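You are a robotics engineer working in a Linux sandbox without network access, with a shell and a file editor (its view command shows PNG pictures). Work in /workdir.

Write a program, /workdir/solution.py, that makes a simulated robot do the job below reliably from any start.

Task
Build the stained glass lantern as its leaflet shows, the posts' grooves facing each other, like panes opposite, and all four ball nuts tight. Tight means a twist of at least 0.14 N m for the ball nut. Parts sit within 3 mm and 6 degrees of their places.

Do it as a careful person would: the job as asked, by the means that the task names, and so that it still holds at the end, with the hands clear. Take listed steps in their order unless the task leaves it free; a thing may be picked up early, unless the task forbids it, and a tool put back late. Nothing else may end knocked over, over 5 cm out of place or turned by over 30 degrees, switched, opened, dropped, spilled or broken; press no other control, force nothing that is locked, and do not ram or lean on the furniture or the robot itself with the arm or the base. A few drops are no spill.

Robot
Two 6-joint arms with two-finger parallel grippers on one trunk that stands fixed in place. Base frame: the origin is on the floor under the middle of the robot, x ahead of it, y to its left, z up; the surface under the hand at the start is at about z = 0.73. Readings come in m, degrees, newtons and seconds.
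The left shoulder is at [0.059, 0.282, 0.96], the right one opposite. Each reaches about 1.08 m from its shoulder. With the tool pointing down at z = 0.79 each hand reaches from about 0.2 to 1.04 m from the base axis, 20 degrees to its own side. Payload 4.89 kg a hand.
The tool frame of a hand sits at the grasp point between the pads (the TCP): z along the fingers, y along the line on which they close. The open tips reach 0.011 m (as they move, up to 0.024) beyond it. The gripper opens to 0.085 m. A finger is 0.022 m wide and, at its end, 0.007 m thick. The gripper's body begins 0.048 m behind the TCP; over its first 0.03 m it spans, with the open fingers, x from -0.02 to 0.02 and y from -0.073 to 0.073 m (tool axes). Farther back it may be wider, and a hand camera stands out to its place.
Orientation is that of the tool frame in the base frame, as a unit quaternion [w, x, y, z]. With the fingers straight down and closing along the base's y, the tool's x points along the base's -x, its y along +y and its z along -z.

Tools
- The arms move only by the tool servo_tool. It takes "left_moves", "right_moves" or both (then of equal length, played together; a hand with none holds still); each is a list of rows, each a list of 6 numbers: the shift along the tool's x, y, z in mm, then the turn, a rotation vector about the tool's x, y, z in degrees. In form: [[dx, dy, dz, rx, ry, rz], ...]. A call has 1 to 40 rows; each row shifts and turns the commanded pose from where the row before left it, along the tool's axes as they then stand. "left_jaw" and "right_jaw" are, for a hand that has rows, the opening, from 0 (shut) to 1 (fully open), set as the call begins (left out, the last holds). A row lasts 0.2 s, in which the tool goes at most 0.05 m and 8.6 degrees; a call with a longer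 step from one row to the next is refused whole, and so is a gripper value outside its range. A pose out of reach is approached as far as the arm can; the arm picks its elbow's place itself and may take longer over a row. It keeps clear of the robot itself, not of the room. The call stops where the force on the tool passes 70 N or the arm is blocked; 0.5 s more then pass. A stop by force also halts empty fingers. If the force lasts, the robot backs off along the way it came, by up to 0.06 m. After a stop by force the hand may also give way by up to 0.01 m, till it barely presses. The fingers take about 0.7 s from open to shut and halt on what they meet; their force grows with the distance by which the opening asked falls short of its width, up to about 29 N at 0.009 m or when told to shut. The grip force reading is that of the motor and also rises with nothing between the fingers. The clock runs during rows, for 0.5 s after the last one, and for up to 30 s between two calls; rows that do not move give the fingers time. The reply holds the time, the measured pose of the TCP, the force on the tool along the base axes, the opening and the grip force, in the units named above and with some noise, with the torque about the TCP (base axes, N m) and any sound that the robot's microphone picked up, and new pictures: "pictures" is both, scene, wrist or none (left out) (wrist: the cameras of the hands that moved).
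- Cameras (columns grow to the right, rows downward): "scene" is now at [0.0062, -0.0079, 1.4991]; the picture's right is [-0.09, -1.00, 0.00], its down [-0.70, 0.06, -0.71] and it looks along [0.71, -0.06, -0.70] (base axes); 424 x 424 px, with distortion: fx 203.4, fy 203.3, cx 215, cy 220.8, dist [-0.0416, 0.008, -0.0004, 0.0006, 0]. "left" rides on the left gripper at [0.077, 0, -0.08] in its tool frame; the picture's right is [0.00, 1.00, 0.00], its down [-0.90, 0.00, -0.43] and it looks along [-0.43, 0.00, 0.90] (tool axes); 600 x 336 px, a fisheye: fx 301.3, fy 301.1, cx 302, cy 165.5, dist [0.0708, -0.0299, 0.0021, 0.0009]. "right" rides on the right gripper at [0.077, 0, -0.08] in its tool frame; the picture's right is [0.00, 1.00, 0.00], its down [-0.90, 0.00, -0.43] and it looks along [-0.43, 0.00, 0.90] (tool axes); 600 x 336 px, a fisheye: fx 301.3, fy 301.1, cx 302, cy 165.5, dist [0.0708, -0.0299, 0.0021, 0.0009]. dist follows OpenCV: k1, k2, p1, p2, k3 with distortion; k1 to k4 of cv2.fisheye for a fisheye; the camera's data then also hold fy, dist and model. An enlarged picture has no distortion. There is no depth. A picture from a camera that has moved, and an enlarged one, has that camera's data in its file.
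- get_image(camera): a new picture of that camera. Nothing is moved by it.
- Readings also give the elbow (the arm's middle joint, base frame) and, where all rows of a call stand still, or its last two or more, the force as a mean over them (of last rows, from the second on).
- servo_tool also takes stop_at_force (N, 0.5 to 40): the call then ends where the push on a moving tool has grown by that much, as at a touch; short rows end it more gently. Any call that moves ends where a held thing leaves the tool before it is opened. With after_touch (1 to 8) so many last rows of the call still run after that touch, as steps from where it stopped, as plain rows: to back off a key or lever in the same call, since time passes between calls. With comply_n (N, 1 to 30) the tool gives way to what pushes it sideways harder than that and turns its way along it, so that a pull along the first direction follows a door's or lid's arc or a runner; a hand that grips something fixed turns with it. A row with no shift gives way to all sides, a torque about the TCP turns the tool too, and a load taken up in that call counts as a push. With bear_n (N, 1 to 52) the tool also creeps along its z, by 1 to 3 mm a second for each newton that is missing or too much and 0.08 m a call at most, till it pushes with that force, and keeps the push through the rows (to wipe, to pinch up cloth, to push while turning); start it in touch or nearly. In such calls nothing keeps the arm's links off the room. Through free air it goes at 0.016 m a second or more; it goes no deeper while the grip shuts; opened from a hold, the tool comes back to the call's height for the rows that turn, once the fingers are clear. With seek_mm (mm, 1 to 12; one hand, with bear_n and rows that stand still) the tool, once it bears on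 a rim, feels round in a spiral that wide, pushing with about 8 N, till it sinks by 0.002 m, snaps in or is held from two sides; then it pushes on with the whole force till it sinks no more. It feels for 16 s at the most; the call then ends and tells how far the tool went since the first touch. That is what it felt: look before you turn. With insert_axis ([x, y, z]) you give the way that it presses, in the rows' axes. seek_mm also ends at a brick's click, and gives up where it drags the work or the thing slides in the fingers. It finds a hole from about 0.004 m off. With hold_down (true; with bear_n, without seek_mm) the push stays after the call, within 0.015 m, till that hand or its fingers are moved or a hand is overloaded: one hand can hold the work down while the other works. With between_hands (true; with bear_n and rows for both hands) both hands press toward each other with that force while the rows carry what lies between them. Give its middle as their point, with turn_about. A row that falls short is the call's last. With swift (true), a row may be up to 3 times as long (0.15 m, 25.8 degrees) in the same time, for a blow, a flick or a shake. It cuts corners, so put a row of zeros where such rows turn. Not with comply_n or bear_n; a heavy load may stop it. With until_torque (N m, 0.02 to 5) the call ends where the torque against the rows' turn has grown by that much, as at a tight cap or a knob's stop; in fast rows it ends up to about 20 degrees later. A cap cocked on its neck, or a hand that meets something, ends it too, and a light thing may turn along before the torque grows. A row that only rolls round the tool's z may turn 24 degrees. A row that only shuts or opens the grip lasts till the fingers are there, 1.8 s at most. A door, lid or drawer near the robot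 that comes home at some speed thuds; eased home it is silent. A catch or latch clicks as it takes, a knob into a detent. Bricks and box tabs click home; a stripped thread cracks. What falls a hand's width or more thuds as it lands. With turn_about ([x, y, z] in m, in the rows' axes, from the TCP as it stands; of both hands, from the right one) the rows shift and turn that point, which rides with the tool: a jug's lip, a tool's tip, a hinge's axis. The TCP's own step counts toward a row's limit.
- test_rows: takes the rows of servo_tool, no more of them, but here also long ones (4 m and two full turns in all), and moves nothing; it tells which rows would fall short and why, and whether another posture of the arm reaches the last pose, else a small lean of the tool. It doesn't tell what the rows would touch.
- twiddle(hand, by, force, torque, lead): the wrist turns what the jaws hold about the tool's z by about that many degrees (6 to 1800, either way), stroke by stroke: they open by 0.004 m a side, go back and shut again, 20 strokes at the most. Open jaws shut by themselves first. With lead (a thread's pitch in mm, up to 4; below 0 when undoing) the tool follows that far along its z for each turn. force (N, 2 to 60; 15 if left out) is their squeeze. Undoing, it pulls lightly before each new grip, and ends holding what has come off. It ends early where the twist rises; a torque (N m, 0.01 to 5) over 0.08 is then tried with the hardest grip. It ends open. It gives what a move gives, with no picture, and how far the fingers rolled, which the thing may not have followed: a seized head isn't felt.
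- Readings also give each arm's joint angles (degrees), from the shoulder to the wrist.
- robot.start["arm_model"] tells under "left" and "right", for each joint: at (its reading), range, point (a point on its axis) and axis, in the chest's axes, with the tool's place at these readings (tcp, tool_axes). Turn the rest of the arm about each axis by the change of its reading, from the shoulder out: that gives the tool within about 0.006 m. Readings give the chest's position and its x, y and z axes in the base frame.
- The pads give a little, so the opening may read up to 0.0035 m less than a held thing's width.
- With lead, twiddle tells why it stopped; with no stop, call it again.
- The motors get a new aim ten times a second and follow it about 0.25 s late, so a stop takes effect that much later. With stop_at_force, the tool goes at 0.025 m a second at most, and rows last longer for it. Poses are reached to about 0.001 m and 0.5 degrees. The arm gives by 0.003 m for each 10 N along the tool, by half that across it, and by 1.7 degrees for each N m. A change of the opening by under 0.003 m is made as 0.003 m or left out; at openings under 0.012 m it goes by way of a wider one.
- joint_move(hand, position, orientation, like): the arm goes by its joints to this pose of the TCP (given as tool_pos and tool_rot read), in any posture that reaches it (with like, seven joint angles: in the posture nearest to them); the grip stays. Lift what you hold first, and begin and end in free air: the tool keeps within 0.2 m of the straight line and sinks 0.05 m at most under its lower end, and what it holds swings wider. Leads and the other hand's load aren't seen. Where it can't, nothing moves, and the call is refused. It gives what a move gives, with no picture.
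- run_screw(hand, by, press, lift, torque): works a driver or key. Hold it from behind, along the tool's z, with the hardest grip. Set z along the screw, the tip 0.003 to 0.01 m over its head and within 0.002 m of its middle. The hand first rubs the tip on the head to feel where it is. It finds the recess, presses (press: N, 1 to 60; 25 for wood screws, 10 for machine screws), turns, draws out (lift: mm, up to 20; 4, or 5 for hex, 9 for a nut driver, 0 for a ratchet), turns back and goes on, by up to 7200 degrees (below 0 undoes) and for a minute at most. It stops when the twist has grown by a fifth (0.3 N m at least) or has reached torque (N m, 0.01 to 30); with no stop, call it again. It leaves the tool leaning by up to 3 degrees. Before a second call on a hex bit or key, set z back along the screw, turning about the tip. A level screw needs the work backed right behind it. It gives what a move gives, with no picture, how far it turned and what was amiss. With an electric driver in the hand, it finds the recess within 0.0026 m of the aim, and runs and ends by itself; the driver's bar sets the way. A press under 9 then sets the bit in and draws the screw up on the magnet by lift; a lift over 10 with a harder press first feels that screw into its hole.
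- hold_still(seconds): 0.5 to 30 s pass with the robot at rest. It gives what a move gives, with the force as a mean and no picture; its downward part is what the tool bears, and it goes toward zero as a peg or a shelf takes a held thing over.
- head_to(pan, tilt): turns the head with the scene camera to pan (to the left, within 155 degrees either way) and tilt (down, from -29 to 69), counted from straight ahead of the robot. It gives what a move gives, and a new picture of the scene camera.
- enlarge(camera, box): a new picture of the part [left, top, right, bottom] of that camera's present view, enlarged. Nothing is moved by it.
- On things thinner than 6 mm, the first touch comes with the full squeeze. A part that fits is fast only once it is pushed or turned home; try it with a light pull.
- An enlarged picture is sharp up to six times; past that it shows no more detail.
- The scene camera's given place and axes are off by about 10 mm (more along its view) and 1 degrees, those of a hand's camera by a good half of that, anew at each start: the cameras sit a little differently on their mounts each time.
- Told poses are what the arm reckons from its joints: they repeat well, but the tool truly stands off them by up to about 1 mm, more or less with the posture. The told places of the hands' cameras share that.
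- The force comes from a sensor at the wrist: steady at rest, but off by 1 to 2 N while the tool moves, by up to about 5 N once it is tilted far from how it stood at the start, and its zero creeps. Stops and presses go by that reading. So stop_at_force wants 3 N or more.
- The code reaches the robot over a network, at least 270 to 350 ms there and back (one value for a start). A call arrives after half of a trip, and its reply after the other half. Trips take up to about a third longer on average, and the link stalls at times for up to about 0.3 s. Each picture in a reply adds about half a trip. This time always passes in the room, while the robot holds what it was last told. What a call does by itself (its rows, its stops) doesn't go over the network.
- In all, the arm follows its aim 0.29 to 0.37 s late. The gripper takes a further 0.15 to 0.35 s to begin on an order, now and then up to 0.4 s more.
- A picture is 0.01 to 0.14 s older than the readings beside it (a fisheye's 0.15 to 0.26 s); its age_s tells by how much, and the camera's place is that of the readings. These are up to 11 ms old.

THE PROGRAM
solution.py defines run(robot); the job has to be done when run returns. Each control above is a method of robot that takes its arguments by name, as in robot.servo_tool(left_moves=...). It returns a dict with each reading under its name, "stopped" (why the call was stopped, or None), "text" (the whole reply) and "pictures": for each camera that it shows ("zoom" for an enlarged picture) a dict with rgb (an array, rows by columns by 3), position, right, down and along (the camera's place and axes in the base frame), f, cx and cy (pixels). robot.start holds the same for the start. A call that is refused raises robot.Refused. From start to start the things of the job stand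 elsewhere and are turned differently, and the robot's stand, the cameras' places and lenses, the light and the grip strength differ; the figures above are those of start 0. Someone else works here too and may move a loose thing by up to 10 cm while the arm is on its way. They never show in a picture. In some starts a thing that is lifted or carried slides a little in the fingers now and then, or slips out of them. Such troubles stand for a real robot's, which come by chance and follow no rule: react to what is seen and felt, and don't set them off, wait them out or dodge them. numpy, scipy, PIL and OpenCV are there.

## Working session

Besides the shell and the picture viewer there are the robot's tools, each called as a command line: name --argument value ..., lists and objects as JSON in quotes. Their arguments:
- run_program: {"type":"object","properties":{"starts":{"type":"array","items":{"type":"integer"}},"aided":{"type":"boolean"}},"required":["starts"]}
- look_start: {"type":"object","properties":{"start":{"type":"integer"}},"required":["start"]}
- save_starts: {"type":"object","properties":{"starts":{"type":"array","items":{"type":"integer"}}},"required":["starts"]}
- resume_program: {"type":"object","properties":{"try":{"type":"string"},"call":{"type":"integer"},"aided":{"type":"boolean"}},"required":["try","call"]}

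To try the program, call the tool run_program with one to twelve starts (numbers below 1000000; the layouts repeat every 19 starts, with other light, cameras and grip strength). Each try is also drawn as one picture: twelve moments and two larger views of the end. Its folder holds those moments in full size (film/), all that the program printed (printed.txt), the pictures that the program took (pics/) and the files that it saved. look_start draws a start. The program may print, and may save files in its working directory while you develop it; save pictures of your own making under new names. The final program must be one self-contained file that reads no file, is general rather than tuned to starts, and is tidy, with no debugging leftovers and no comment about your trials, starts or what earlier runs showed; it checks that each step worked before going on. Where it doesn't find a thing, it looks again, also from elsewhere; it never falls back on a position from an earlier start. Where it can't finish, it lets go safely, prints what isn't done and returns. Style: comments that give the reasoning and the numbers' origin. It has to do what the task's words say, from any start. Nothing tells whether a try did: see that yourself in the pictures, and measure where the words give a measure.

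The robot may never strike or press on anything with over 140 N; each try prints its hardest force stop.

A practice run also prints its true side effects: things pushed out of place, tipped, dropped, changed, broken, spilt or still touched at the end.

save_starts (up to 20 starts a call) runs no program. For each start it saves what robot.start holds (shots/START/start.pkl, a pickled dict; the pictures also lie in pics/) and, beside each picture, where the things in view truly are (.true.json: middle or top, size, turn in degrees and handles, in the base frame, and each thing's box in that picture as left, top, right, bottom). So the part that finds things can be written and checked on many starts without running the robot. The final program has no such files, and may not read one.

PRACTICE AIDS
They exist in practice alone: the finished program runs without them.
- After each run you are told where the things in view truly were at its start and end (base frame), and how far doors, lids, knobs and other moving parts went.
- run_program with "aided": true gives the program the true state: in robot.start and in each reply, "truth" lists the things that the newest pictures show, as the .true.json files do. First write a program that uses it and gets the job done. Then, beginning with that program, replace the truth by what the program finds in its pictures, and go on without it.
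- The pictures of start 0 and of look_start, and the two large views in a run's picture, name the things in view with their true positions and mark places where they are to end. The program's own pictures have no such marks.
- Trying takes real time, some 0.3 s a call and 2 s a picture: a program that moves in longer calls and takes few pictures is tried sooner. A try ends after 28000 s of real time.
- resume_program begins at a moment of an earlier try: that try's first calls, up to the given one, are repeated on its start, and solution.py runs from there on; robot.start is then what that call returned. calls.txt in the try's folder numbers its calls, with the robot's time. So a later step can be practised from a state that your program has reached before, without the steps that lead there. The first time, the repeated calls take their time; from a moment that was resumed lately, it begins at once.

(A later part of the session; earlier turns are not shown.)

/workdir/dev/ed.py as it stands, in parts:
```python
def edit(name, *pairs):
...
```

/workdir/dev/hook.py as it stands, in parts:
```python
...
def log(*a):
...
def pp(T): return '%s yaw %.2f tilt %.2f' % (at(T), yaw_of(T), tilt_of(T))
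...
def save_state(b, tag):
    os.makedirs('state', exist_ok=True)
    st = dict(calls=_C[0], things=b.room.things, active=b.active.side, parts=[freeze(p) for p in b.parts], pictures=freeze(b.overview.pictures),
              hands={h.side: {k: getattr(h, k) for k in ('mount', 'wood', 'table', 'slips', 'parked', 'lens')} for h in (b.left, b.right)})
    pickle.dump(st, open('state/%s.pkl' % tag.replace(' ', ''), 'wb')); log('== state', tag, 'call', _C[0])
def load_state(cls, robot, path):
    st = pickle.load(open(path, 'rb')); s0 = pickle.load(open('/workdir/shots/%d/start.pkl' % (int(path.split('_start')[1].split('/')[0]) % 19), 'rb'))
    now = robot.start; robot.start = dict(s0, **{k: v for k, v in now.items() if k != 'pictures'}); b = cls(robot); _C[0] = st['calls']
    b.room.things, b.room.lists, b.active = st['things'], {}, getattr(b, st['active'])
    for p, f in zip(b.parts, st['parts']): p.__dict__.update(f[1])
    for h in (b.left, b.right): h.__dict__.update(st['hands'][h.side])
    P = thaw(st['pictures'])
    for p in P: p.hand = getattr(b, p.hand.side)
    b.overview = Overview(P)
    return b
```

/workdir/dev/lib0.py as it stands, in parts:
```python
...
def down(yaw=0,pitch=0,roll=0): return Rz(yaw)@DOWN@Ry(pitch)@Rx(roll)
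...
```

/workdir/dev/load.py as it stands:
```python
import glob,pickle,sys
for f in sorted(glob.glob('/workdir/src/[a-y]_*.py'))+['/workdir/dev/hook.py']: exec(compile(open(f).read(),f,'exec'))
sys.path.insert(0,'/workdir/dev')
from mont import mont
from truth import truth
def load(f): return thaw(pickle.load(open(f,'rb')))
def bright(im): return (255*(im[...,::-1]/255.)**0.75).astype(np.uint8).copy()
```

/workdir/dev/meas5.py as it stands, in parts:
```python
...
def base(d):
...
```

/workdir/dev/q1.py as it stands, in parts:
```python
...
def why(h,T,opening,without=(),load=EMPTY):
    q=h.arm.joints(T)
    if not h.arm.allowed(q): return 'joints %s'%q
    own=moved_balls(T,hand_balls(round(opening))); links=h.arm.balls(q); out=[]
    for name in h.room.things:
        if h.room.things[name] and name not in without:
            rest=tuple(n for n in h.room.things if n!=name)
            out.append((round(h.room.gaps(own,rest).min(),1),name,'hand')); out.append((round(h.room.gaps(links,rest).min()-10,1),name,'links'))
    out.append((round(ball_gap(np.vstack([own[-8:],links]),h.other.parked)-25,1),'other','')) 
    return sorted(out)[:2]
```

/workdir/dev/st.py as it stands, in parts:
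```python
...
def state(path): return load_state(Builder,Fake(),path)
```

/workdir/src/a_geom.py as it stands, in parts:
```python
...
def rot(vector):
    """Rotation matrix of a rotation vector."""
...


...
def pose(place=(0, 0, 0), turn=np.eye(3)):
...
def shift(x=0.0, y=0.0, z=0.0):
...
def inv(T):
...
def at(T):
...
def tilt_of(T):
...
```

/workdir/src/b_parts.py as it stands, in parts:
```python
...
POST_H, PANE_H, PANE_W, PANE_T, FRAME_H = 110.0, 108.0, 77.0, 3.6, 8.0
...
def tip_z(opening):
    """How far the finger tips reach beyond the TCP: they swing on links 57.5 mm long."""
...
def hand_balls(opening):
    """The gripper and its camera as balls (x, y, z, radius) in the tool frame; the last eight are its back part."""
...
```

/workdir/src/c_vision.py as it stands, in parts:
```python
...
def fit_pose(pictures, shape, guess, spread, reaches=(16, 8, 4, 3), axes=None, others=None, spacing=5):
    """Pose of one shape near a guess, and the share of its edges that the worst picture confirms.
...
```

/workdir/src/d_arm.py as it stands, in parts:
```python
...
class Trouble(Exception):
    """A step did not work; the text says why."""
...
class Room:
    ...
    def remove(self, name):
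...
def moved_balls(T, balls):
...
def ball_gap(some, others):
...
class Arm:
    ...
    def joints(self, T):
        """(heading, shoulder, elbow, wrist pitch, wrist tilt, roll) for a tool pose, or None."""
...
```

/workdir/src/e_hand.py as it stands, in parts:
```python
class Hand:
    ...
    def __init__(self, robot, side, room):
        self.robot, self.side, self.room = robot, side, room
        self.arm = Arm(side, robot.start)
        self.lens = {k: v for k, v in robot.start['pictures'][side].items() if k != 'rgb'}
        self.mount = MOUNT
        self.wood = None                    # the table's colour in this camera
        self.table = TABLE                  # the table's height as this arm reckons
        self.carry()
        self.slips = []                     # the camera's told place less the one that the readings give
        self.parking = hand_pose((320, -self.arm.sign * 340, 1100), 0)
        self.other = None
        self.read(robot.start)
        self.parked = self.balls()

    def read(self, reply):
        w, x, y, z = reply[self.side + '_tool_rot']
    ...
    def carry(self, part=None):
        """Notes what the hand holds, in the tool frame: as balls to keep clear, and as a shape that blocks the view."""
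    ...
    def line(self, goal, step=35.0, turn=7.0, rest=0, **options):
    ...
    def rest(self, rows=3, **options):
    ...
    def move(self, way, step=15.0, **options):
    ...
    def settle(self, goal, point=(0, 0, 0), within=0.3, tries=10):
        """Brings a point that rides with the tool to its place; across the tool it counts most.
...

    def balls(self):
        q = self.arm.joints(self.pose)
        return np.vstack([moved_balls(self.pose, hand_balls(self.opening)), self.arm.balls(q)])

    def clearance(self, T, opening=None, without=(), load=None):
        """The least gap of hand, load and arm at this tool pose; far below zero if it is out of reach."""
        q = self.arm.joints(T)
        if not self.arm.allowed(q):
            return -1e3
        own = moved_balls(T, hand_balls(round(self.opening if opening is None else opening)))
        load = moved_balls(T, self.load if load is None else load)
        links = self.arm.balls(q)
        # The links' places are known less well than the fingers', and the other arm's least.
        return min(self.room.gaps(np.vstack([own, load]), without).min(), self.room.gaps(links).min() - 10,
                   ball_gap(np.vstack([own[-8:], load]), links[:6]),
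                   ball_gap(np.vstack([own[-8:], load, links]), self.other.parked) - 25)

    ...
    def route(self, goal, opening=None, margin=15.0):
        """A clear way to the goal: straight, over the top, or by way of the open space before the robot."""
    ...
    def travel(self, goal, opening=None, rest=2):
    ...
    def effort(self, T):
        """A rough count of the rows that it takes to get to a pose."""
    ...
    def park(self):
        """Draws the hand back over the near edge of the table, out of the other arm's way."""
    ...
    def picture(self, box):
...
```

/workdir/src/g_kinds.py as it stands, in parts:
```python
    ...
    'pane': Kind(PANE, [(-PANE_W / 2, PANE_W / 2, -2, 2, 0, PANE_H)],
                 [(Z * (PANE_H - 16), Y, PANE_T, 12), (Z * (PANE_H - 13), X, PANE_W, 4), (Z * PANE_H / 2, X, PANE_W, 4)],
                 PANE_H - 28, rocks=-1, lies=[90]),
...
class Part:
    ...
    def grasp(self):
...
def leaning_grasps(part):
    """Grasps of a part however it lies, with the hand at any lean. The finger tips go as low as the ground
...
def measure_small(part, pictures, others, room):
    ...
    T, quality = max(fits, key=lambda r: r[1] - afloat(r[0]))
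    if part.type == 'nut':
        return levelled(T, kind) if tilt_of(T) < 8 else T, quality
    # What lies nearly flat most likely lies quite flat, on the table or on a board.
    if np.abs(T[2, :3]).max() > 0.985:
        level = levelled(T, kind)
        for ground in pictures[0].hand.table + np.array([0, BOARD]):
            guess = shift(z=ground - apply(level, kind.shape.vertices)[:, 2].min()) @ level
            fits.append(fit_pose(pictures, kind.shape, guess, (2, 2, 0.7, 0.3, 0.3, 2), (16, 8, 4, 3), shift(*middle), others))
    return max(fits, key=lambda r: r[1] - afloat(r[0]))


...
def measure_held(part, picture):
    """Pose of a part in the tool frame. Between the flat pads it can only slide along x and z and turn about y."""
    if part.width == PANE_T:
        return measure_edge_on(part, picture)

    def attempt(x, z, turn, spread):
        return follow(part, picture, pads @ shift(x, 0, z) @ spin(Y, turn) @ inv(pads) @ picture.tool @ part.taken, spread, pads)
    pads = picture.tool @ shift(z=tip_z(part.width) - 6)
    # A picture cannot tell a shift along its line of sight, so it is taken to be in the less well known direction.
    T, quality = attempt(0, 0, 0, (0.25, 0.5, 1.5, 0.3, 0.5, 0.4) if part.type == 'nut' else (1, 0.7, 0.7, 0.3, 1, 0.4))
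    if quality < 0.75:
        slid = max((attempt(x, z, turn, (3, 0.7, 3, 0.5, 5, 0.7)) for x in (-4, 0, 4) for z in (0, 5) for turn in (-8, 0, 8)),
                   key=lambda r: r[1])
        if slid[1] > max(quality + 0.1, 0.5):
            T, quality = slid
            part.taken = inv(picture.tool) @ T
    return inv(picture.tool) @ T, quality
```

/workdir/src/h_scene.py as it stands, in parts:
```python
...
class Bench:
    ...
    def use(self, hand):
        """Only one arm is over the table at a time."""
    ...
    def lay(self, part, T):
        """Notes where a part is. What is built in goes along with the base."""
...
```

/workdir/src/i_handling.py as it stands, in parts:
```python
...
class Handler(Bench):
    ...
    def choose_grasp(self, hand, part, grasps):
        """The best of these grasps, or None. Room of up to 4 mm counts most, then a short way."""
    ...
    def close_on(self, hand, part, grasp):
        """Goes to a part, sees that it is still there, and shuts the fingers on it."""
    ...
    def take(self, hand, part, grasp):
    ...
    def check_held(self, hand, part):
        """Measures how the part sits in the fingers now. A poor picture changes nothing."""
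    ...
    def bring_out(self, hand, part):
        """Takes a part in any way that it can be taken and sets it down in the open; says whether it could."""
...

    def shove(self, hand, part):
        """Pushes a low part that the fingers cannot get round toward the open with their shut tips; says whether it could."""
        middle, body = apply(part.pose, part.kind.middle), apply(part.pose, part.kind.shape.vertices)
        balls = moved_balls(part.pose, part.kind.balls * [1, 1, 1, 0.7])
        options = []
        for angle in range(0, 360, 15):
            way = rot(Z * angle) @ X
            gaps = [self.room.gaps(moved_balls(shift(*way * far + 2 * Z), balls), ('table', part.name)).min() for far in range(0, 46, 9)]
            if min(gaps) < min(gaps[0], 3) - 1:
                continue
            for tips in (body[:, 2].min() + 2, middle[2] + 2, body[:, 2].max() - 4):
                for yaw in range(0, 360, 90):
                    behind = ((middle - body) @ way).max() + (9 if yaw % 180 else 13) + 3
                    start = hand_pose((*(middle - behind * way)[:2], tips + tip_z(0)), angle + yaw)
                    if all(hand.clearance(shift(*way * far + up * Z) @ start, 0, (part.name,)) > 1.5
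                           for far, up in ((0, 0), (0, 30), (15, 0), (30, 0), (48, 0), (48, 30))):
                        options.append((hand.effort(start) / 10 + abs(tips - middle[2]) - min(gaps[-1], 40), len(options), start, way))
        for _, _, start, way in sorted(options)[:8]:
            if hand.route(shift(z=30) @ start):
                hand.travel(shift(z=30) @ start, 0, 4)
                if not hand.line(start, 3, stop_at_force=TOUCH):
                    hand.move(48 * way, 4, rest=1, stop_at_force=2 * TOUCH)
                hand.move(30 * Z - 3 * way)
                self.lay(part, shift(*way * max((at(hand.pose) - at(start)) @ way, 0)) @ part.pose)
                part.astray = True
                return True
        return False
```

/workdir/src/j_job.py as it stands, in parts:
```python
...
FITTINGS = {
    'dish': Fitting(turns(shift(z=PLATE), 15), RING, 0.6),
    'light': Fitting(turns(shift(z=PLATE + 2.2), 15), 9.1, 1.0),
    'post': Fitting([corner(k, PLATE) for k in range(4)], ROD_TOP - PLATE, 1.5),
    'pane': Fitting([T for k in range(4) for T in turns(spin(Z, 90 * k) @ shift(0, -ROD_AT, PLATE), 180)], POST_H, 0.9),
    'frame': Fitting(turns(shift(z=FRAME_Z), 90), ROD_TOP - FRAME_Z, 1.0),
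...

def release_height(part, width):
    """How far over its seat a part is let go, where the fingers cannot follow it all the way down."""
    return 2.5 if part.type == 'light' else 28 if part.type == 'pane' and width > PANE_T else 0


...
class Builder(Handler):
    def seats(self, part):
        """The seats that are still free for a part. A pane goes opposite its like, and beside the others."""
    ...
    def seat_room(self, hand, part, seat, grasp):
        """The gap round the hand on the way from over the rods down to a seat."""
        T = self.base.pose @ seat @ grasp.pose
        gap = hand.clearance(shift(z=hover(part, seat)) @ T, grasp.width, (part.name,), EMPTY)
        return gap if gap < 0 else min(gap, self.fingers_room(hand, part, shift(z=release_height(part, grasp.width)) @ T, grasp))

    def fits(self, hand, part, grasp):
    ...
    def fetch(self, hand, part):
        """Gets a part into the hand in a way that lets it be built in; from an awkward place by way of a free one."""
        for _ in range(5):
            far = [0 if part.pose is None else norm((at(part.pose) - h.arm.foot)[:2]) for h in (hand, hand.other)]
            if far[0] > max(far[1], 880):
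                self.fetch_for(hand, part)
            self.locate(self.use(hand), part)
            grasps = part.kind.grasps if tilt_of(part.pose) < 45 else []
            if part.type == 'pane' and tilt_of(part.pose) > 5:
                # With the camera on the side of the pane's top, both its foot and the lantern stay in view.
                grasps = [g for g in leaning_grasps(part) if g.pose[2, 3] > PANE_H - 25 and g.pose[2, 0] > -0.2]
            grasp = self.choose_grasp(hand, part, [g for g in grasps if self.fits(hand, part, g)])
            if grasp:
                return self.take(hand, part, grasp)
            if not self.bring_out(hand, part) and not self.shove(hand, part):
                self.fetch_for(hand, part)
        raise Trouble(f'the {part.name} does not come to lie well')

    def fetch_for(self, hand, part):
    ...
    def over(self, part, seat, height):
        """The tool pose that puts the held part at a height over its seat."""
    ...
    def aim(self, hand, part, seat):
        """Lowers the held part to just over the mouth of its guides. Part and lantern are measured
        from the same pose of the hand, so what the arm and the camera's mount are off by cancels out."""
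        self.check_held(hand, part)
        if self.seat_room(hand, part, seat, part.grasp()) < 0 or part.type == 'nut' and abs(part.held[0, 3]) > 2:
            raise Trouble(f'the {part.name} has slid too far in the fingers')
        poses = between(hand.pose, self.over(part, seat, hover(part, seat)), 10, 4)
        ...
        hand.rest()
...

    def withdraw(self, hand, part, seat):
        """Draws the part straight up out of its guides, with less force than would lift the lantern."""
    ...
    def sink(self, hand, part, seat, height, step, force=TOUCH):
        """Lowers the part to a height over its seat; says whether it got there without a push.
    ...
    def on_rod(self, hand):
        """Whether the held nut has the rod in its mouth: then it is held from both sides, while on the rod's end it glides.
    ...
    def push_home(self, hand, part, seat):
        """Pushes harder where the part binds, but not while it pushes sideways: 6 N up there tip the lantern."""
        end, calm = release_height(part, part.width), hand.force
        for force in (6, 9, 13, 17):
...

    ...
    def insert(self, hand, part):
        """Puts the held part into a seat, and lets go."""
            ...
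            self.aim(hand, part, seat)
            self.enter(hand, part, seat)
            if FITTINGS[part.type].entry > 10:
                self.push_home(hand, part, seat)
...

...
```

```bash
cd /workdir; cat dev/ed.py; python3 - <<'E'
import sys; sys.path.insert(0,'dev')
from ed import edit
edit('j',
("    def on_rod(self, hand):","    def push_home("),
'''    def touch_rod(self, hand, part, seat):
        """Sets the nut's underside on the rod's end, beside its mouth. The pictures leave open how far off the nut is
        along their line of sight. The height of this touch tells that, and so where the nut is sideways, too."""
        entry = FITTINGS['nut'].entry
        hand.move(hand.pose[:3, 1] * 5.5, rest=1)
        if self.sink(hand, part, seat, entry - 6, 0.5):
            raise Trouble(f'the {part.name} does not meet the rod')
        sight = at(part.held) - at(hand.mount)
        log(' touch', self.height(hand, part, seat) - entry, at(part.held))
        part.held = shift(*sight / sight[2] * (self.height(hand, part, seat) - entry)) @ part.held
        hand.move((0, 0, 2.5), 2)

    def enter(self, hand, part, seat):
        """Feels for the mouth of the guides, on widening rings round the place that the pictures gave.
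        The arm stops a third of a second late, so it is slow wherever the part may meet an edge."""
        _, entry, feel = FITTINGS[part.type]
        end, nut, calm = release_height(part, part.width), part.type == 'nut', hand.force
        for n in range(19):
            if n % 4 == 0 or free:          # the bumps may have turned it in the fingers
                self.aim(hand, part, seat)
                rim = entry if nut else entry - 1 if n == 0 else rim
            aside = shift(*rot(Z * 137.5 * n) @ X * feel * ((n > 0) + (n > 6)))
            hand.settle(aside @ self.over(part, seat, max(rim, entry) + 2.5), at(part.held), 0.25)
            free = self.sink(hand, part, seat, 1 if nut else max(entry - 6, end or -3), 0.5)
            height = self.height(hand, part, seat)
            # A nut stops 4 mm in, where its thread begins, or up to 2 mm in on the rod's chamfer.
            if free != nut and (not nut or height < rim - 2.8) or not nut and height < rim - np.clip(entry / 3 - 0.2, 0.7, 3) - (n > 0):
                return
            rim = max(rim, height)
            hand.move((0, 0, max(rim, entry) + 2 - height), 2, rest=1)
        raise Trouble(f'the {part.name} does not go in')

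    def push_home(''')
E
grep -n "def push_home" src/j_job.py
```

```text
def edit(name, *pairs):
    import glob
    p = glob.glob(f'/workdir/src/{name}_*.py')[0]; s = open(p).read()
    for old, new in zip(pairs[::2], pairs[1::2]):
        if isinstance(old, tuple):
            a = s.index(old[0]); b = s.index(old[1], a + 1) if old[1] else len(s); s = s[:a] + new + s[b:]
        else:
            assert s.count(old) == 1, (s.count(old), old); s = s.replace(old, new)
    open(p, 'w').write(s)
193:    def push_home(    def push_home(self, hand, part, seat):
```

```bash
cd /workdir; python3 - <<'E'
import sys; sys.path.insert(0,'dev')
from ed import edit
edit('j',"    def push_home(    def push_home(","    def push_home(")
edit('j',
("    def touch_rod(","    def push_home("),
'''    def probe(self, hand, part, seat, n, top, bottom):
        """The n-th try at the mouth of the guides, on widening rings round the place that the pictures gave.
        The arm stops a third of a second late, so it is slow wherever the part may meet an edge."""
        aside = shift(*rot(Z * 137.5 * n) @ X * FITTINGS[part.type].feel * ((n > 0) + (n > 6)))
        hand.settle(aside @ self.over(part, seat, top), at(part.held), 0.25)
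        return self.sink(hand, part, seat, bottom, 0.5)

    def enter(self, hand, part, seat):
        """Feels the part into its guides: it is in when it gets well below their rim."""
        entry = FITTINGS[part.type].entry
        end, rim = release_height(part, part.width), entry - 1
        for n in range(19):
            free = self.probe(hand, part, seat, n, max(rim, entry) + 2.5, max(entry - 6, end or -3))
            height = self.height(hand, part, seat)
            if free or height < rim - np.clip(entry / 3 - 0.2, 0.7, 3) - (n > 0):
                return
            rim = max(rim, height)
            hand.move((0, 0, max(rim, entry) + 2 - height), 2, rest=1)
            if n % 3 == 2:          # the bumps may have turned it in the fingers
                self.withdraw(hand, part, seat)
                self.aim(hand, part, seat)
        raise Trouble(f'the {part.name} does not go in')

    def touch_rod(self, hand, part, seat):
        """Sets a nut's underside on the rod's end, beside its mouth. The pictures leave open how far off the nut is
        along their line of sight. The height of this touch tells that, and with it where the nut is sideways."""
        entry = FITTINGS['nut'].entry
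        hand.move(hand.pose[:3, 1] * 5.5, rest=1)
        if self.sink(hand, part, seat, entry - 6, 0.5):
            raise Trouble(f'the {part.name} does not meet the rod')
        sight = at(part.held) - at(hand.mount)
        log(' touch', '%.2f' % (self.height(hand, part, seat) - entry), at(part.held))
        part.held = shift(*sight / sight[2] * (self.height(hand, part, seat) - entry)) @ part.held
        hand.move((0, 0, 2.5), 2, rest=2)

    def start_nut(self, hand, part, seat):
        """Sets a nut on its rod. It stops 4 mm in, where its thread begins; on the rod's chamfer, 2 mm in at the most."""
        for first in (1, 5, 9, 13):
            self.touch_rod(hand, part, seat)
            rim, calm = FITTINGS['nut'].entry, hand.force
            for n in (0, *range(first, first + 4)):
                if self.probe(hand, part, seat, n, rim + 2.5, 1):
                    break
                depth = rim - self.height(hand, part, seat)
                if depth > 2.8:
                    return
                rim -= min(depth, 0)
                hand.move((0, 0, max(depth, 0) + 2), 2, rest=3)
                if hand.force[2] < calm[2] - 1.5:       # it pulls, so the thread has caught it after all
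                    hand.move((0, 0, -max(depth, 0) - 2), 2)
                    return
            self.withdraw(hand, part, seat)
            self.aim(hand, part, seat)
        raise Trouble(f'the {part.name} does not go onto its rod')

''',
'''            self.enter(hand, part, seat)
            if FITTINGS[part.type].entry > 10:''','''            (self.start_nut if part.type == 'nut' else self.enter)(hand, part, seat)
            if FITTINGS[part.type].entry > 10:''',
'''        if self.seat_room(hand, part, seat, part.grasp()) < 0 or part.type == 'nut' and abs(part.held[0, 3]) > 2:
''','''        loose = part.type == 'nut' and (abs(part.held[0, 3]) > 4.5 or part.held[2, 3] > tip_z(part.width) + 8.5)
        if loose or self.seat_room(hand, part, seat, part.grasp()) < 0:
''')
edit('g',
("    # A picture cannot tell a shift along","        if slid[1]"),
'''    T, quality = attempt(0, 0, 0, (1, 0.7, 0.7, 0.3, 0.5 + 0.5 * turns, 0.4))
    if quality < 0.75:
        slid = max((attempt(x, z, turn, (3, 0.7, 3, 0.5, 0.5 + 4.5 * turns, 0.7))
                    for x in (-4, 0, 4) for z in (0, 5) for turn in {-8 * turns, 0, 8 * turns}), key=lambda r: r[1])
''',
'''    pads = picture.tool @ shift(z=tip_z(part.width) - 6)
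    T, quality''','''    pads = picture.tool @ shift(z=tip_z(part.width) - 6)
    may_turn = part.type != 'nut'           # its outline hardly shows a turn, and its glints feign one
    T, quality''')
import re
p='src/g_kinds.py'; s=open(p).read(); s=s.replace('* turns','* may_turn'); open(p,'w').write(s)
E
tail -22 src/g_kinds.py; cat dev/st.py; ls runs/019_start39/state runs/019_start40/state; awk '/EXPERIMENT/{c++} c>=1' runs/019_start39/log.txt | grep -v "^ sink\|^ lantern\|^ aim\|^ sits\|^ follow" | cut -c1-170 | head -60
```

```text
    pads = picture.tool @ pads
    T = pads @ shift(x, 0, z) @ spin(Y, turn) @ inv(pads) @ picture.tool @ part.taken
    return inv(picture.tool) @ follow(part, picture, T, (0, 0.5, 0, 0.2, 0, 0.4), pads)[0], min(margins[0], margins[2]) + 0.1


def measure_held(part, picture):
    """Pose of a part in the tool frame. Between the flat pads it can only slide along x and z and turn about y."""
    if part.width == PANE_T:
        return measure_edge_on(part, picture)

    def attempt(x, z, turn, spread):
        return follow(part, picture, pads @ shift(x, 0, z) @ spin(Y, turn) @ inv(pads) @ picture.tool @ part.taken, spread, pads)
    pads = picture.tool @ shift(z=tip_z(part.width) - 6)
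    may_turn = part.type != 'nut'           # its outline hardly shows a turn, and its glints feign one
    T, quality = attempt(0, 0, 0, (1, 0.7, 0.7, 0.3, 0.5 + 0.5 * may_turn, 0.4))
    if quality < 0.75:
        slid = max((attempt(x, z, turn, (3, 0.7, 3, 0.5, 0.5 + 4.5 * may_turn, 0.7))
                    for x in (-4, 0, 4) for z in (0, 5) for turn in {-8 * may_turn, 0, 8 * may_turn}), key=lambda r: r[1])
        if slid[1] > max(quality + 0.1, 0.5):
            T, quality = slid
            part.taken = inv(picture.tool) @ T
    return inv(picture.tool) @ T, quality
exec(open('/workdir/dev/load.py').read())
class Fake:
    Refused=Exception
    def __init__(s): s.start=pickle.load(open('/workdir/shots/0/start.pkl','rb'))
def state(path): return load_state(Builder,Fake(),path)
runs/019_start39/state:
dish.pkl
light.pkl
pane1.pkl
pane2.pkl
pane3.pkl
post1.pkl
post2.pkl
post3.pkl
post4.pkl
survey.pkl

runs/019_start40/state:
dish.pkl
light.pkl
pane2.pkl
pane3.pkl
pane4.pkl
post1.pkl
post2.pkl
post3.pkl
post4.pkl
survey.pkl
EXPERIMENT lay pane True
##### pane 1
measure pane 1 [728.25 289.82 740.16] yaw 10.06 tilt 0.73 q 0.83 moved [ 0.09 -0.49  1.24] 0.3s
 short 0.0 (3.6, 0, 4) False
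 close_on #362 pane 1 tool [727.6 290.4 844. ] yaw 10.11 tilt 178.46 held [-0.51  0.    0.14] F [ 0.2 -1.1 -0.1] T [-110.  -20.   30.] open 4.4 
 held pane 1 q 0.34 [-0.72 -0.15  0.8 ] [ 0.13 -0.66  0.09] open 4.4
 held pane 1 q 0.65 [-0.48  0.41  0.77] [-0.21 -0.46  0.06] open 4.4
== state pane 1 call 391
##### pane 2
measure pane 2 [736.19 246.52 739.88] yaw 10.05 tilt 0.73 q 0.84 moved [-0.12 -0.55 -0.26] 0.3s
 short -1.5 (3.6, 0, 4) False
 close_on #405 pane 2 tool [735.3 246.2 842.3] yaw 10.79 tilt 178.82 held [-0.18  0.   -1.45] F [0.4 0.  0.6] T [-30.  40.   0.] open 4.4 
 held pane 2 q 0.40 [-0.19 -0.14  0.26] [ 0.1  -0.32 -0.01] open 4.4
 held pane 2 q 0.59 [-0.19  0.22  0.17] [-0.19  0.13  0.15] open 4.4
== state pane 2 call 434
##### pane 3
measure pane 3 [744.18 204.68 739.27] yaw 10.12 tilt 0.43 q 0.82 moved [0.65 0.76 1.66] 0.3s
 short -0.1 (3.6, 0, 4) False
 close_on #447 pane 3 tool [742.7 203.1 843.1] yaw 9.06 tilt 179.17 held [-0.39  0.   -0.05] F [ 1.  -1.5  0.8] T [-220.   90.  110.] open 4.4 
 held pane 3 q 0.26 [ 2.09 -0.08 -1.31] [ 0.07  0.37 -0.05] open 4.4
 held pane 3 q 0.51 [-0.08  0.47 -0.37] [-0.37 -0.2  -0.27] open 4.4
== state pane 3 call 473
##### pane 4
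measure pane 4 [497.55  73.11 729.43] yaw -159.17 tilt 89.04 q 0.80 moved [  39.29 -104.95  -14.  ] 0.8s
 short 0.4 (77.0, np.float64(38.732711681247814), 1.5) False
 close_on #483 pane 4 tool [464.1 161.6 747.3] yaw 110.88 tilt 158.10 held [0.01 0.   1.  ] F [1.5 0.9 3.4] T [-60. 200. 110.] open 77.2 
 held pane 4 q 0.96 [ 1.   -1.08 -3.18] [-0.14 -1.14  0.54] open 77.2
 lower #490 [495.64  76.78 733.09] yaw -160.87 tilt 90.39 tool [464.66 166.02 748.16] yaw 110.16 tilt 157.81
measure pane 4 [496.14  76.54 728.71] yaw -160.49 tilt 87.81 q 0.86 moved [ 0.49 -0.24 -4.38] 1.0s
 short -0.3 (77.0, np.float64(27.94182586223896), np.float64(4.5)) False
 close_on #504 pane 4 tool [465.6 165.7 744.2] yaw 109.54 tilt 179.74 held [0.49 0.   2.53] F [1.1 0.6 7.4] T [ 10. -60.  20.] open 77.5 
 held pane 4 q 0.88 [ 0.64 -0.61  1.2 ] [-0.49  0.85  0.28] open 77.5
 lower #511 [497.13  76.95 733.67] yaw -159.89 tilt 90.39 tool [464.09 166.11 745.26] yaw 110.49 tilt 176.95
measure pane 4 [497.61  76.45 725.87] yaw -160.18 tilt 86.71 q 0.90 moved [ 0.48 -0.5  -7.79] 0.8s
 short 0.2 (77.0, np.float64(36.87256548563921), 1.5) False
 close_on #525 pane 4 tool [464.4 164.8 744.8] yaw 110.62 tilt 179.77 held [0.01 0.   0.52] F [0.6 0.  0.2] T [ 0. 80. 30.] open 77.5 
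 held pane 4 q 0.81 [ 1.57 -0.71  4.66] [-0.04  2.74  0.29] open 77.5
 lower #532 [496.25  77.14 732.71] yaw -160.14 tilt 89.85 tool [464.22 166.82 746.15] yaw 110.03 tilt 173.96
measure pane 4 [497.29  76.43 728.63] yaw -160.24 tilt 88.84 q 0.88 moved [ 1.04 -0.71 -4.07] 0.9s
 shove #540 True [520.02  37.07 728.63] yaw -160.24 tilt 88.84 F [0.2 0.  0.5] T [10. 10. 10.] open 0.0 
measure pane 4 [519.68  43.62 726.48] yaw -156.19 tilt 86.80 q 0.89 moved [-0.34  6.55 -2.16] 0.9s
 short 0.4 (77.0, np.float64(27.866656377950623), np.float64(4.5)) False
 close_on #554 pane 4 tool [481.9 130.  744.2] yaw 114.50 tilt 180.00 held [0.35 0.   3.13] F [2.5 0.2 8.3] T [ 20. 220.   0.] open 77.5 
 held pane 4 q 0.79 [ 1.53 -1.27  4.56] [-0.23  3.04  0.67] open 77.5
 lower #561 [496.56  77.21 732.86] yaw -160.07 tilt 89.78 tool [464.31 166.53 746.07] yaw 110.22 tilt 173.72
TROUBLE pane 4 the pane 4 does not come to lie well [462.  171.3 790.4] yaw 110.52 tilt 173.94
##### pane 4
measure pane 4 [497.36  76.68 726.22] yaw -160.34 tilt 87.26 q 0.91 moved [ 0.8  -0.53 -6.64] 0.8s
 shove #565 False [497.36  76.68 726.22] yaw -160.34 tilt 87.26 F [ 0.3 -0.1  0.7] T [40. 40. 10.] open 85.3 
measure pane 4 [497.64  77.09 729.54] yaw -159.93 tilt 88.25 q 0.90 moved [0.28 0.4  3.32] 0.8s
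 short 0.2 (77.0, np.float64(28.998545873955216), np.float64(4.168980638187471)) False
 close_on #575 pane 4 tool [465.  165.9 744.5] yaw 110.27 tilt 179.64 held [-0.25  0.    1.74] F [-0.6 -0.7  2.7] T [-40.  30. -30.] open 77.5 
 held pane 4 q 0.84 [1.4  0.04 1.81] [-0.14  1.26 -0.1 ] open 77.5
 lower #582 [497.    76.9  733.19] yaw -159.59 tilt 89.85 tool [464.12 166.09 745.93] yaw 110.15 tilt 176.99
measure pane 4 [497.54  76.16 729.3 ] yaw -159.88 tilt 89.30 q 0.88 moved [ 0.54 -0.75 -3.89] 0.8s
 shove #591 True [520.07  37.13 729.3 ] yaw -159.88 tilt 89.30 F [0.5 0.2 0.1] T [-10.  70.  10.] open 0.0 
measure pane 4 [520.2   45.01 726.15] yaw -155.00 tilt 86.61 q 0.94 moved [ 0.13  7.88 -3.15] 0.7s
 short -0.7 (77.0, np.float64(27.884893798680025), np.float64(4.5)) False
 close_on #605 pane 4 tool [480.  130.2 744.1] yaw 115.07 tilt 180.00 held [-0.16  0.    2.4 ] F [-2.5  1.5 10.9] T [ -20. -190.   60.] open 77.2 
 held pane 4 q 0.93 [ 0.51  0.42 -0.39] [-0.15 -0.73 -0.01] open 77.2
```

```bash
cd /workdir; cat > dev/q5.py <<'E'
exec(open('/workdir/dev/q1.py').read())
for s,st,k in ((39,'pane3',3),(40,'pane4',0)):
    b=state(f'runs/019_start{s}/state/{st}.pkl'); p=b.panes[k]; h=b.left
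    b.lay(p,pose((497,76,731.8),rot(Z*-160)@rot(X*90)))
    print(s,pp(b.base.pose),pp(p.pose),[at(T) for T in b.seats(p)])
    for g in leaning_grasps(p):
        if g.pose[2,3]>PANE_H-25 and g.pose[2,0]>-0.2 and g.width>10:
            out=[]
            for seat in b.seats(p):
                T=b.base.pose@seat@g.pose
                out.append((round(b.seat_room(h,p,seat,g),1), why(h,shift(z=28)@T,77,(p.name,))))
            print(at(g.pose),g.pose[:3,2],'%.1f'%g.cost,out)
E
python3 dev/q5.py 2>&1 | sed 's/np.float64//g' | cut -c1-260
```

```text
39 [706.45 -33.82 729.34] yaw 62.97 tilt 0.12 [497.   76.  731.8] yaw -160.00 tilt 90.00 [array([-45.05,   0.  ,  22.  ]), array([-45.05,   0.  ,  22.  ])]
[ 0.   15.99 96.13] [-0.   -0.84 -0.54] 10.5 [((-2.1), [((-3.6), 'base', 'hand'), ((-0.7), 'post 2', 'hand')]), ((-27.1), [((-3.6), 'base', 'hand'), ((-0.7), 'post 2', 'hand')])]
[ 0.   15.45 95.53] [ 0.   -0.93 -0.37] 9.9 [((-2.1), [((-3.7), 'base', 'hand'), ((-1.2), 'post 2', 'hand')]), ((-44.0), [((-3.8), 'base', 'hand'), ((-1.2), 'post 2', 'hand')])]
[ 0.   14.33 95.11] [ 0.   -0.98 -0.19] 9.5 [(-1000.0, 'joints [-10.28  59.89  55.76  55.94 -70.01 -32.54]'), (-1000.0, 'joints None')]
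[-0.   12.66 95.  ] [ 0. -1. -0.] 9.1 [(-1000.0, 'joints [-10.08  71.72  35.94  89.88 -73.05  -0.23]'), (-1000.0, 'joints None')]
[ 0.   14.33 94.89] [-0.   -0.98  0.19] 9.5 [(-1000.0, 'joints None'), (-1000.0, 'joints None')]
[-0.   15.45 94.47] [-0.   -0.93  0.37] 9.9 [(-1000.0, 'joints None'), (-1000.0, 'joints None')]
[ 0.   15.99 93.87] [ 0.   -0.84  0.54] 10.5 [(-1000.0, 'joints None'), (-1000.0, 'joints None')]
[ 0.   15.89 93.14] [ 0.   -0.71  0.71] 11.2 [(-1000.0, 'joints None'), (-1000.0, 'joints None')]
40 [ 533.65 -121.14  731.56] yaw 6.46 tilt 0.11 [497.   76.  731.8] yaw -160.00 tilt 90.00 [array([  0.  , -45.05,  22.  ]), array([  0.  , -45.05,  22.  ])]
[ 0.   15.99 96.13] [-0.   -0.84 -0.54] 10.5 [((-2.1), [((-3.5), 'base', 'hand'), ((-0.7), 'post 2', 'hand')]), (-1000.0, 'joints None')]
[ 0.   15.45 95.53] [ 0.   -0.93 -0.37] 9.9 [((-34.4), [((-32.7), 'other kit', 'links'), ((-3.7), 'base', 'hand')]), (-1000.0, 'joints None')]
[ 0.   14.33 95.11] [ 0.   -0.98 -0.19] 9.5 [((-10.0), [((-34.7), 'other kit', 'links'), ((-3.0), 'base', 'hand')]), (-1000.0, 'joints None')]
[-0.   12.66 95.  ] [ 0. -1. -0.] 9.1 [(-1000.0, 'joints [ -22.72   65.52   90.89  -89.8   -60.82 -179.87]'), (-1000.0, 'joints None')]
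[ 0.   14.33 94.89] [-0.   -0.98  0.19] 9.5 [((-6.2), 'joints [ -22.97   72.58   80.61 -111.41  -58.78  161.42]'), (-1000.0, 'joints None')]
[-0.   15.45 94.47] [-0.   -0.93  0.37] 9.9 [(-1000.0, 'joints [ -24.05   78.54   70.81 -128.36  -53.05  147.63]'), (-1000.0, 'joints None')]
[ 0.   15.99 93.87] [ 0.   -0.84  0.54] 10.5 [(-1000.0, 'joints [ -25.86   84.31   60.93 -140.41  -45.18  139.33]'), (-1000.0, 'joints None')]
[ 0.   15.89 93.14] [ 0.   -0.71  0.71] 11.2 [(-1000.0, 'joints [ -28.48   91.12   48.33 -150.09  -35.47  134.69]'), (-1000.0, 'joints None')]
```

```bash
cd /workdir; python3 - <<'E'
import sys; sys.path.insert(0,'dev')
from ed import edit
edit('e',
'''    def balls(self):
        q = self.arm.joints(self.pose)
        return np.vstack([moved_balls(self.pose, hand_balls(self.opening)), self.arm.balls(q)])
''','''    def stand_by(self, T=None):
        """Notes where this arm waits, for the other one to keep clear of it."""
        T = self.pose if T is None else T
        self.waiting = np.vstack([moved_balls(T, hand_balls(85)), self.arm.balls(self.arm.joints(T))])
''',
'''        self.parked = self.balls()

    def read''','''        self.stand_by()

    def read''',
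'self.other.parked','self.other.waiting',
'''        self.parked = self.balls()
''','''        self.stand_by()
''')
edit('g',
'''(Z * (PANE_H - 13), X, PANE_W, 4), (Z * PANE_H / 2, X, PANE_W, 4)]''','''*((Z * z, X, PANE_W, 4) for z in (20, PANE_H / 2, PANE_H - 20))]''',
'''            fits.append(fit_pose(pictures, kind.shape, guess, (2, 2, 0.7, 0.3, 0.3, 2), (16, 8, 4, 3), shift(*middle), others))
''','''            T, quality = fit_pose(pictures, kind.shape, guess, (2, 2, 0.7, 0.3, 0.3, 2), (16, 8, 4, 3), shift(*middle), others)
            fits.append((T, quality * 1.08))
''')
edit('i',
'''    def shove(self''','''    def meeting_pose(self, giver, pane):
        """A pose in the air in which the giver can hold out a pane and the other hand has most room to take it."""
        taker, grasp, options = giver.other, pane.grasp(), []
        for place in ((460, 0, 1000), (560, 0, 1020)):
            for T in (pose(place, rot(Z * yaw) @ rot(X * tilt)) for yaw in range(0, 360, 30) for tilt in (-45, -25, 25, 45)):
                gap = giver.clearance(T @ grasp.pose)
                if gap > 20:
                    giver.stand_by(T @ grasp.pose)
                    room = max(min(taker.clearance(T @ g.pose @ shift(z=-back)) for back in (0, 45)) for g in pane.kind.grasps)
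                    options.append((-min(gap, room, 30) + tilt_of(T) / 10 + giver.effort(T @ grasp.pose) / 10, room, len(options), T))
        for _, room, _, T in sorted(options):
            if room > 5 and giver.route(T @ grasp.pose):
                return T
        raise Trouble(f'the hands have no place to pass the {pane.name} on')

    def hand_over(self, giver, pane):
        """Picks a lying pane up by its edges, and has the other hand take it by its faces; says whether it could.
        The giver's camera is to be on the side of the pane's foot, away from the other hand."""
        taker = giver.other
        grasps = [g._replace(cost=g.cost + abs(g.pose[2, 3] - PANE_H / 2) / 10) for g in leaning_grasps(pane)
                  if g.width == PANE_W and g.pose[2, 3] < PANE_H * 0.6 and g.pose[2, 0] < 0 and g.pose[2, 2] > -0.1]
        grasp = self.choose_grasp(self.use(giver), pane, grasps)
        if grasp is None:
            return False
        self.take(giver, pane, grasp)
        giver.travel(self.meeting_pose(giver, pane) @ pane.grasp().pose, rest=3)
        self.check_held(giver, pane)
        giver.stand_by()
        home, pane.pose = pane.pose, giver.pose @ pane.held
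        try:
            grasp = self.choose_grasp(taker, pane, pane.kind.grasps)
            if grasp is None:
                raise Trouble(f'the {taker.side} hand cannot get at the {pane.name}')
            self.close_on(taker, pane, grasp)
        except Trouble:
            taker.park()
            raise
        finally:
            pane.pose = home
        giver.carry()
        giver.rest(opening=85)
        giver.line(giver.pose @ shift(z=-60), 10)
        taker.stand_by()
        self.use(taker)
        self.check_held(taker, pane)
        return True

    def shove(self''')
edit('j',
'''def release_height(part, width):
    """How far over its seat a part is let go, where the fingers cannot follow it all the way down."""
    return 2.5 if part.type == 'light' else 28 if part.type == 'pane' and width > PANE_T else 0
''','''def release_height(part):
    """How far over its seat a part is let go: the dish's rim keeps the fingers from following the light all the way."""
    return 2.5 if part.type == 'light' else 0
''',
'release_height(part, grasp.width)','release_height(part)',
'end, rim = release_height(part, part.width)','end, rim = release_height(part)',
'end, calm = release_height(part, part.width)','end, calm = release_height(part)',
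("            if part.type == 'pane' and tilt_of(part.pose) > 5:","            grasp = self.choose_grasp(hand, part, [g for"),'',
'''                return self.take(hand, part, grasp)
            if not self.bring_out(hand, part) and not self.shove(hand, part):
''','''                return self.take(hand, part, grasp)
            if part.type == 'pane' and not grasps and self.hand_over(hand.other, part):
                return
            if not self.bring_out(self.use(hand), part) and not self.shove(hand, part):
''')
E
sed -i "s/'parked'/'waiting'/" dev/hook.py; sed -i "s/other.parked/other.waiting/" dev/q1.py
python3 - <<'E'
p='/workdir/dev/hook.py'; s=open(p).read()
s=s.replace("    for h in (b.left, b.right): h.__dict__.update(st['hands'][h.side])","    for h in (b.left, b.right): h.__dict__.update(st['hands'][h.side]); h.waiting = h.__dict__.get('parked', h.waiting)")
open(p,'w').write(s)
E
cat > dev/q5.py <<'E'
exec(open('/workdir/dev/q1.py').read())
import time
for s,st,k in ((39,'pane3',3),(40,'pane4',0)):
  for side in ('right','left'):
    for yaw,where in ((-160,(497,76)),(20,(400,-20)),(100,(400,100))):
        b=state(f'runs/019_start{s}/state/{st}.pkl'); p=b.panes[k]; g=getattr(b,side); t=g.other
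        for h in (g,t): h.pose=h.parking; h.stand_by()
        b.lay(p,pose((*where,731.8),rot(Z*yaw)@rot(X*90)))
        grasps = [G._replace(cost=G.cost + abs(G.pose[2, 3] - PANE_H / 2) / 10) for G in leaning_grasps(p)
                  if G.width == PANE_W and G.pose[2, 3] < PANE_H * 0.6 and G.pose[2, 0] < 0 and G.pose[2, 2] > -0.1]
        G=b.choose_grasp(g,p,grasps)
        if not G: print(s,side,yaw,'no grasp',len(grasps)); continue
        p.held=inv(G.pose); p.width=G.width; g.pose=shift(z=40)@p.pose@G.pose; g.opening=77; b.room.remove(p.name); g.carry(p)
        t0=time.time()
        try: T=b.meeting_pose(g,p)
        except Trouble as e: print(s,side,yaw,e); continue
        g.pose=T@G.pose; g.stand_by(); p.pose=T; K=b.choose_grasp(t,p,p.kind.grasps)
        own=moved_balls(T@K.pose,hand_balls(18)) if K else None
        print(s,side,yaw,at(G.pose),G.pose[:3,2],pp(T),'%.1fs'%(time.time()-t0),g.arm.joints(g.pose),K and t.arm.joints(T@K.pose),K and '%.0f %.0f'%(t.clearance(T@K.pose,18),ball_gap(own,g.waiting)))
        if K:
            t.pose=T@K.pose; t.opening=4; t.stand_by(); g.carry(); g.opening=85; g.pose=g.pose@shift(z=-60); print('    park',g.route(g.parking,85) is not None)
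E
python3 dev/q5.py 2>&1 | cut -c1-260
```

```text
39 right -160 [ 0.   12.66 54.  ] [ 0. -1. -0.] [ 460.    0. 1000.] yaw 180.00 tilt 25.00 0.3s [ 10.8    6.65 125.48 -21.89  62.91 -65.71] [-18.43  -2.05 104.73  -8.39 -23.64 -20.19] 74 37
    park True
39 right 20 [ 0.   12.66 54.  ] [ 0. -1. -0.] [ 460.    0. 1000.] yaw 120.00 tilt 25.00 0.4s [ 34.9   10.95 131.65 -64.92  -4.44   2.08] [-21.17  17.69  75.76  16.3  -19.22  41.61] 72 37
    park True
39 right 100 [-0.   12.66 54.  ] [ 0. -1. -0.] [ 460.    0. 1000.] yaw 120.00 tilt 25.00 0.3s [ 34.9   10.95 131.65 -64.92  -4.44   2.08] [-21.17  17.69  75.76  16.3  -19.22  41.61] 72 37
    park True
39 left -160 [ 0.   12.66 54.  ] [ 0. -1. -0.] [ 460.    0. 1000.] yaw -60.00 tilt 25.00 0.3s [ -14.11   59.33   53.45  123.    -39.11 -157.72] [ 32.47  32.46  52.14  24.98   1.04 -87.76] 61 37
    park False
39 left 20 [ 0.   12.66 54.  ] [ 0. -1. -0.] [ 460.    0. 1000.] yaw 60.00 tilt 25.00 0.3s [-34.9   10.95 131.65 -64.92   4.44  -2.08] [ 21.17  17.69  75.76  16.3   19.22 -41.61] 72 37
    park True
39 left 100 [-0.   12.66 54.  ] [ 0. -1. -0.] [ 460.    0. 1000.] yaw 60.00 tilt 25.00 0.3s [-34.9   10.95 131.65 -64.92   4.44  -2.08] [ 21.17  17.69  75.76  16.3   19.22 -41.61] 72 37
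    park True
40 right -160 no grasp 8
40 right 20 [ 0.   12.66 20.  ] [ 0. -1. -0.] [ 460.    0. 1000.] yaw 120.00 tilt 25.00 0.3s [ 35.1   14.24 135.01 -64.91  -4.63   2.16] [-21.17  17.69  75.76  16.3  -19.22  41.61] 72 60
    park True
40 right 100 [-0.   15.99 52.87] [-0.   -0.84  0.54] [ 460.    0. 1000.] yaw 120.00 tilt 45.00 0.2s [ 34.94  22.64 130.97 -77.96  -4.83   1.03] [-14.65  27.36  67.77  35.43 -29.8   55.06] 77 35
    park True
40 left -160 no grasp 8
40 left 20 [ 0.   12.66 20.  ] [ 0. -1. -0.] [ 460.    0. 1000.] yaw 60.00 tilt 25.00 0.3s [-35.1   14.24 135.01 -64.91   4.63  -2.16] [ 21.17  17.69  75.76  16.3   19.22 -41.61] 72 60
    park True
40 left 100 [-0.   12.66 20.  ] [ 0. -1. -0.] [ 460.    0. 1000.] yaw 60.00 tilt 25.00 0.3s [-35.1   14.24 135.01 -64.91   4.63  -2.16] [ 21.17  17.69  75.76  16.3   19.22 -41.61] 72 60
    park True
```

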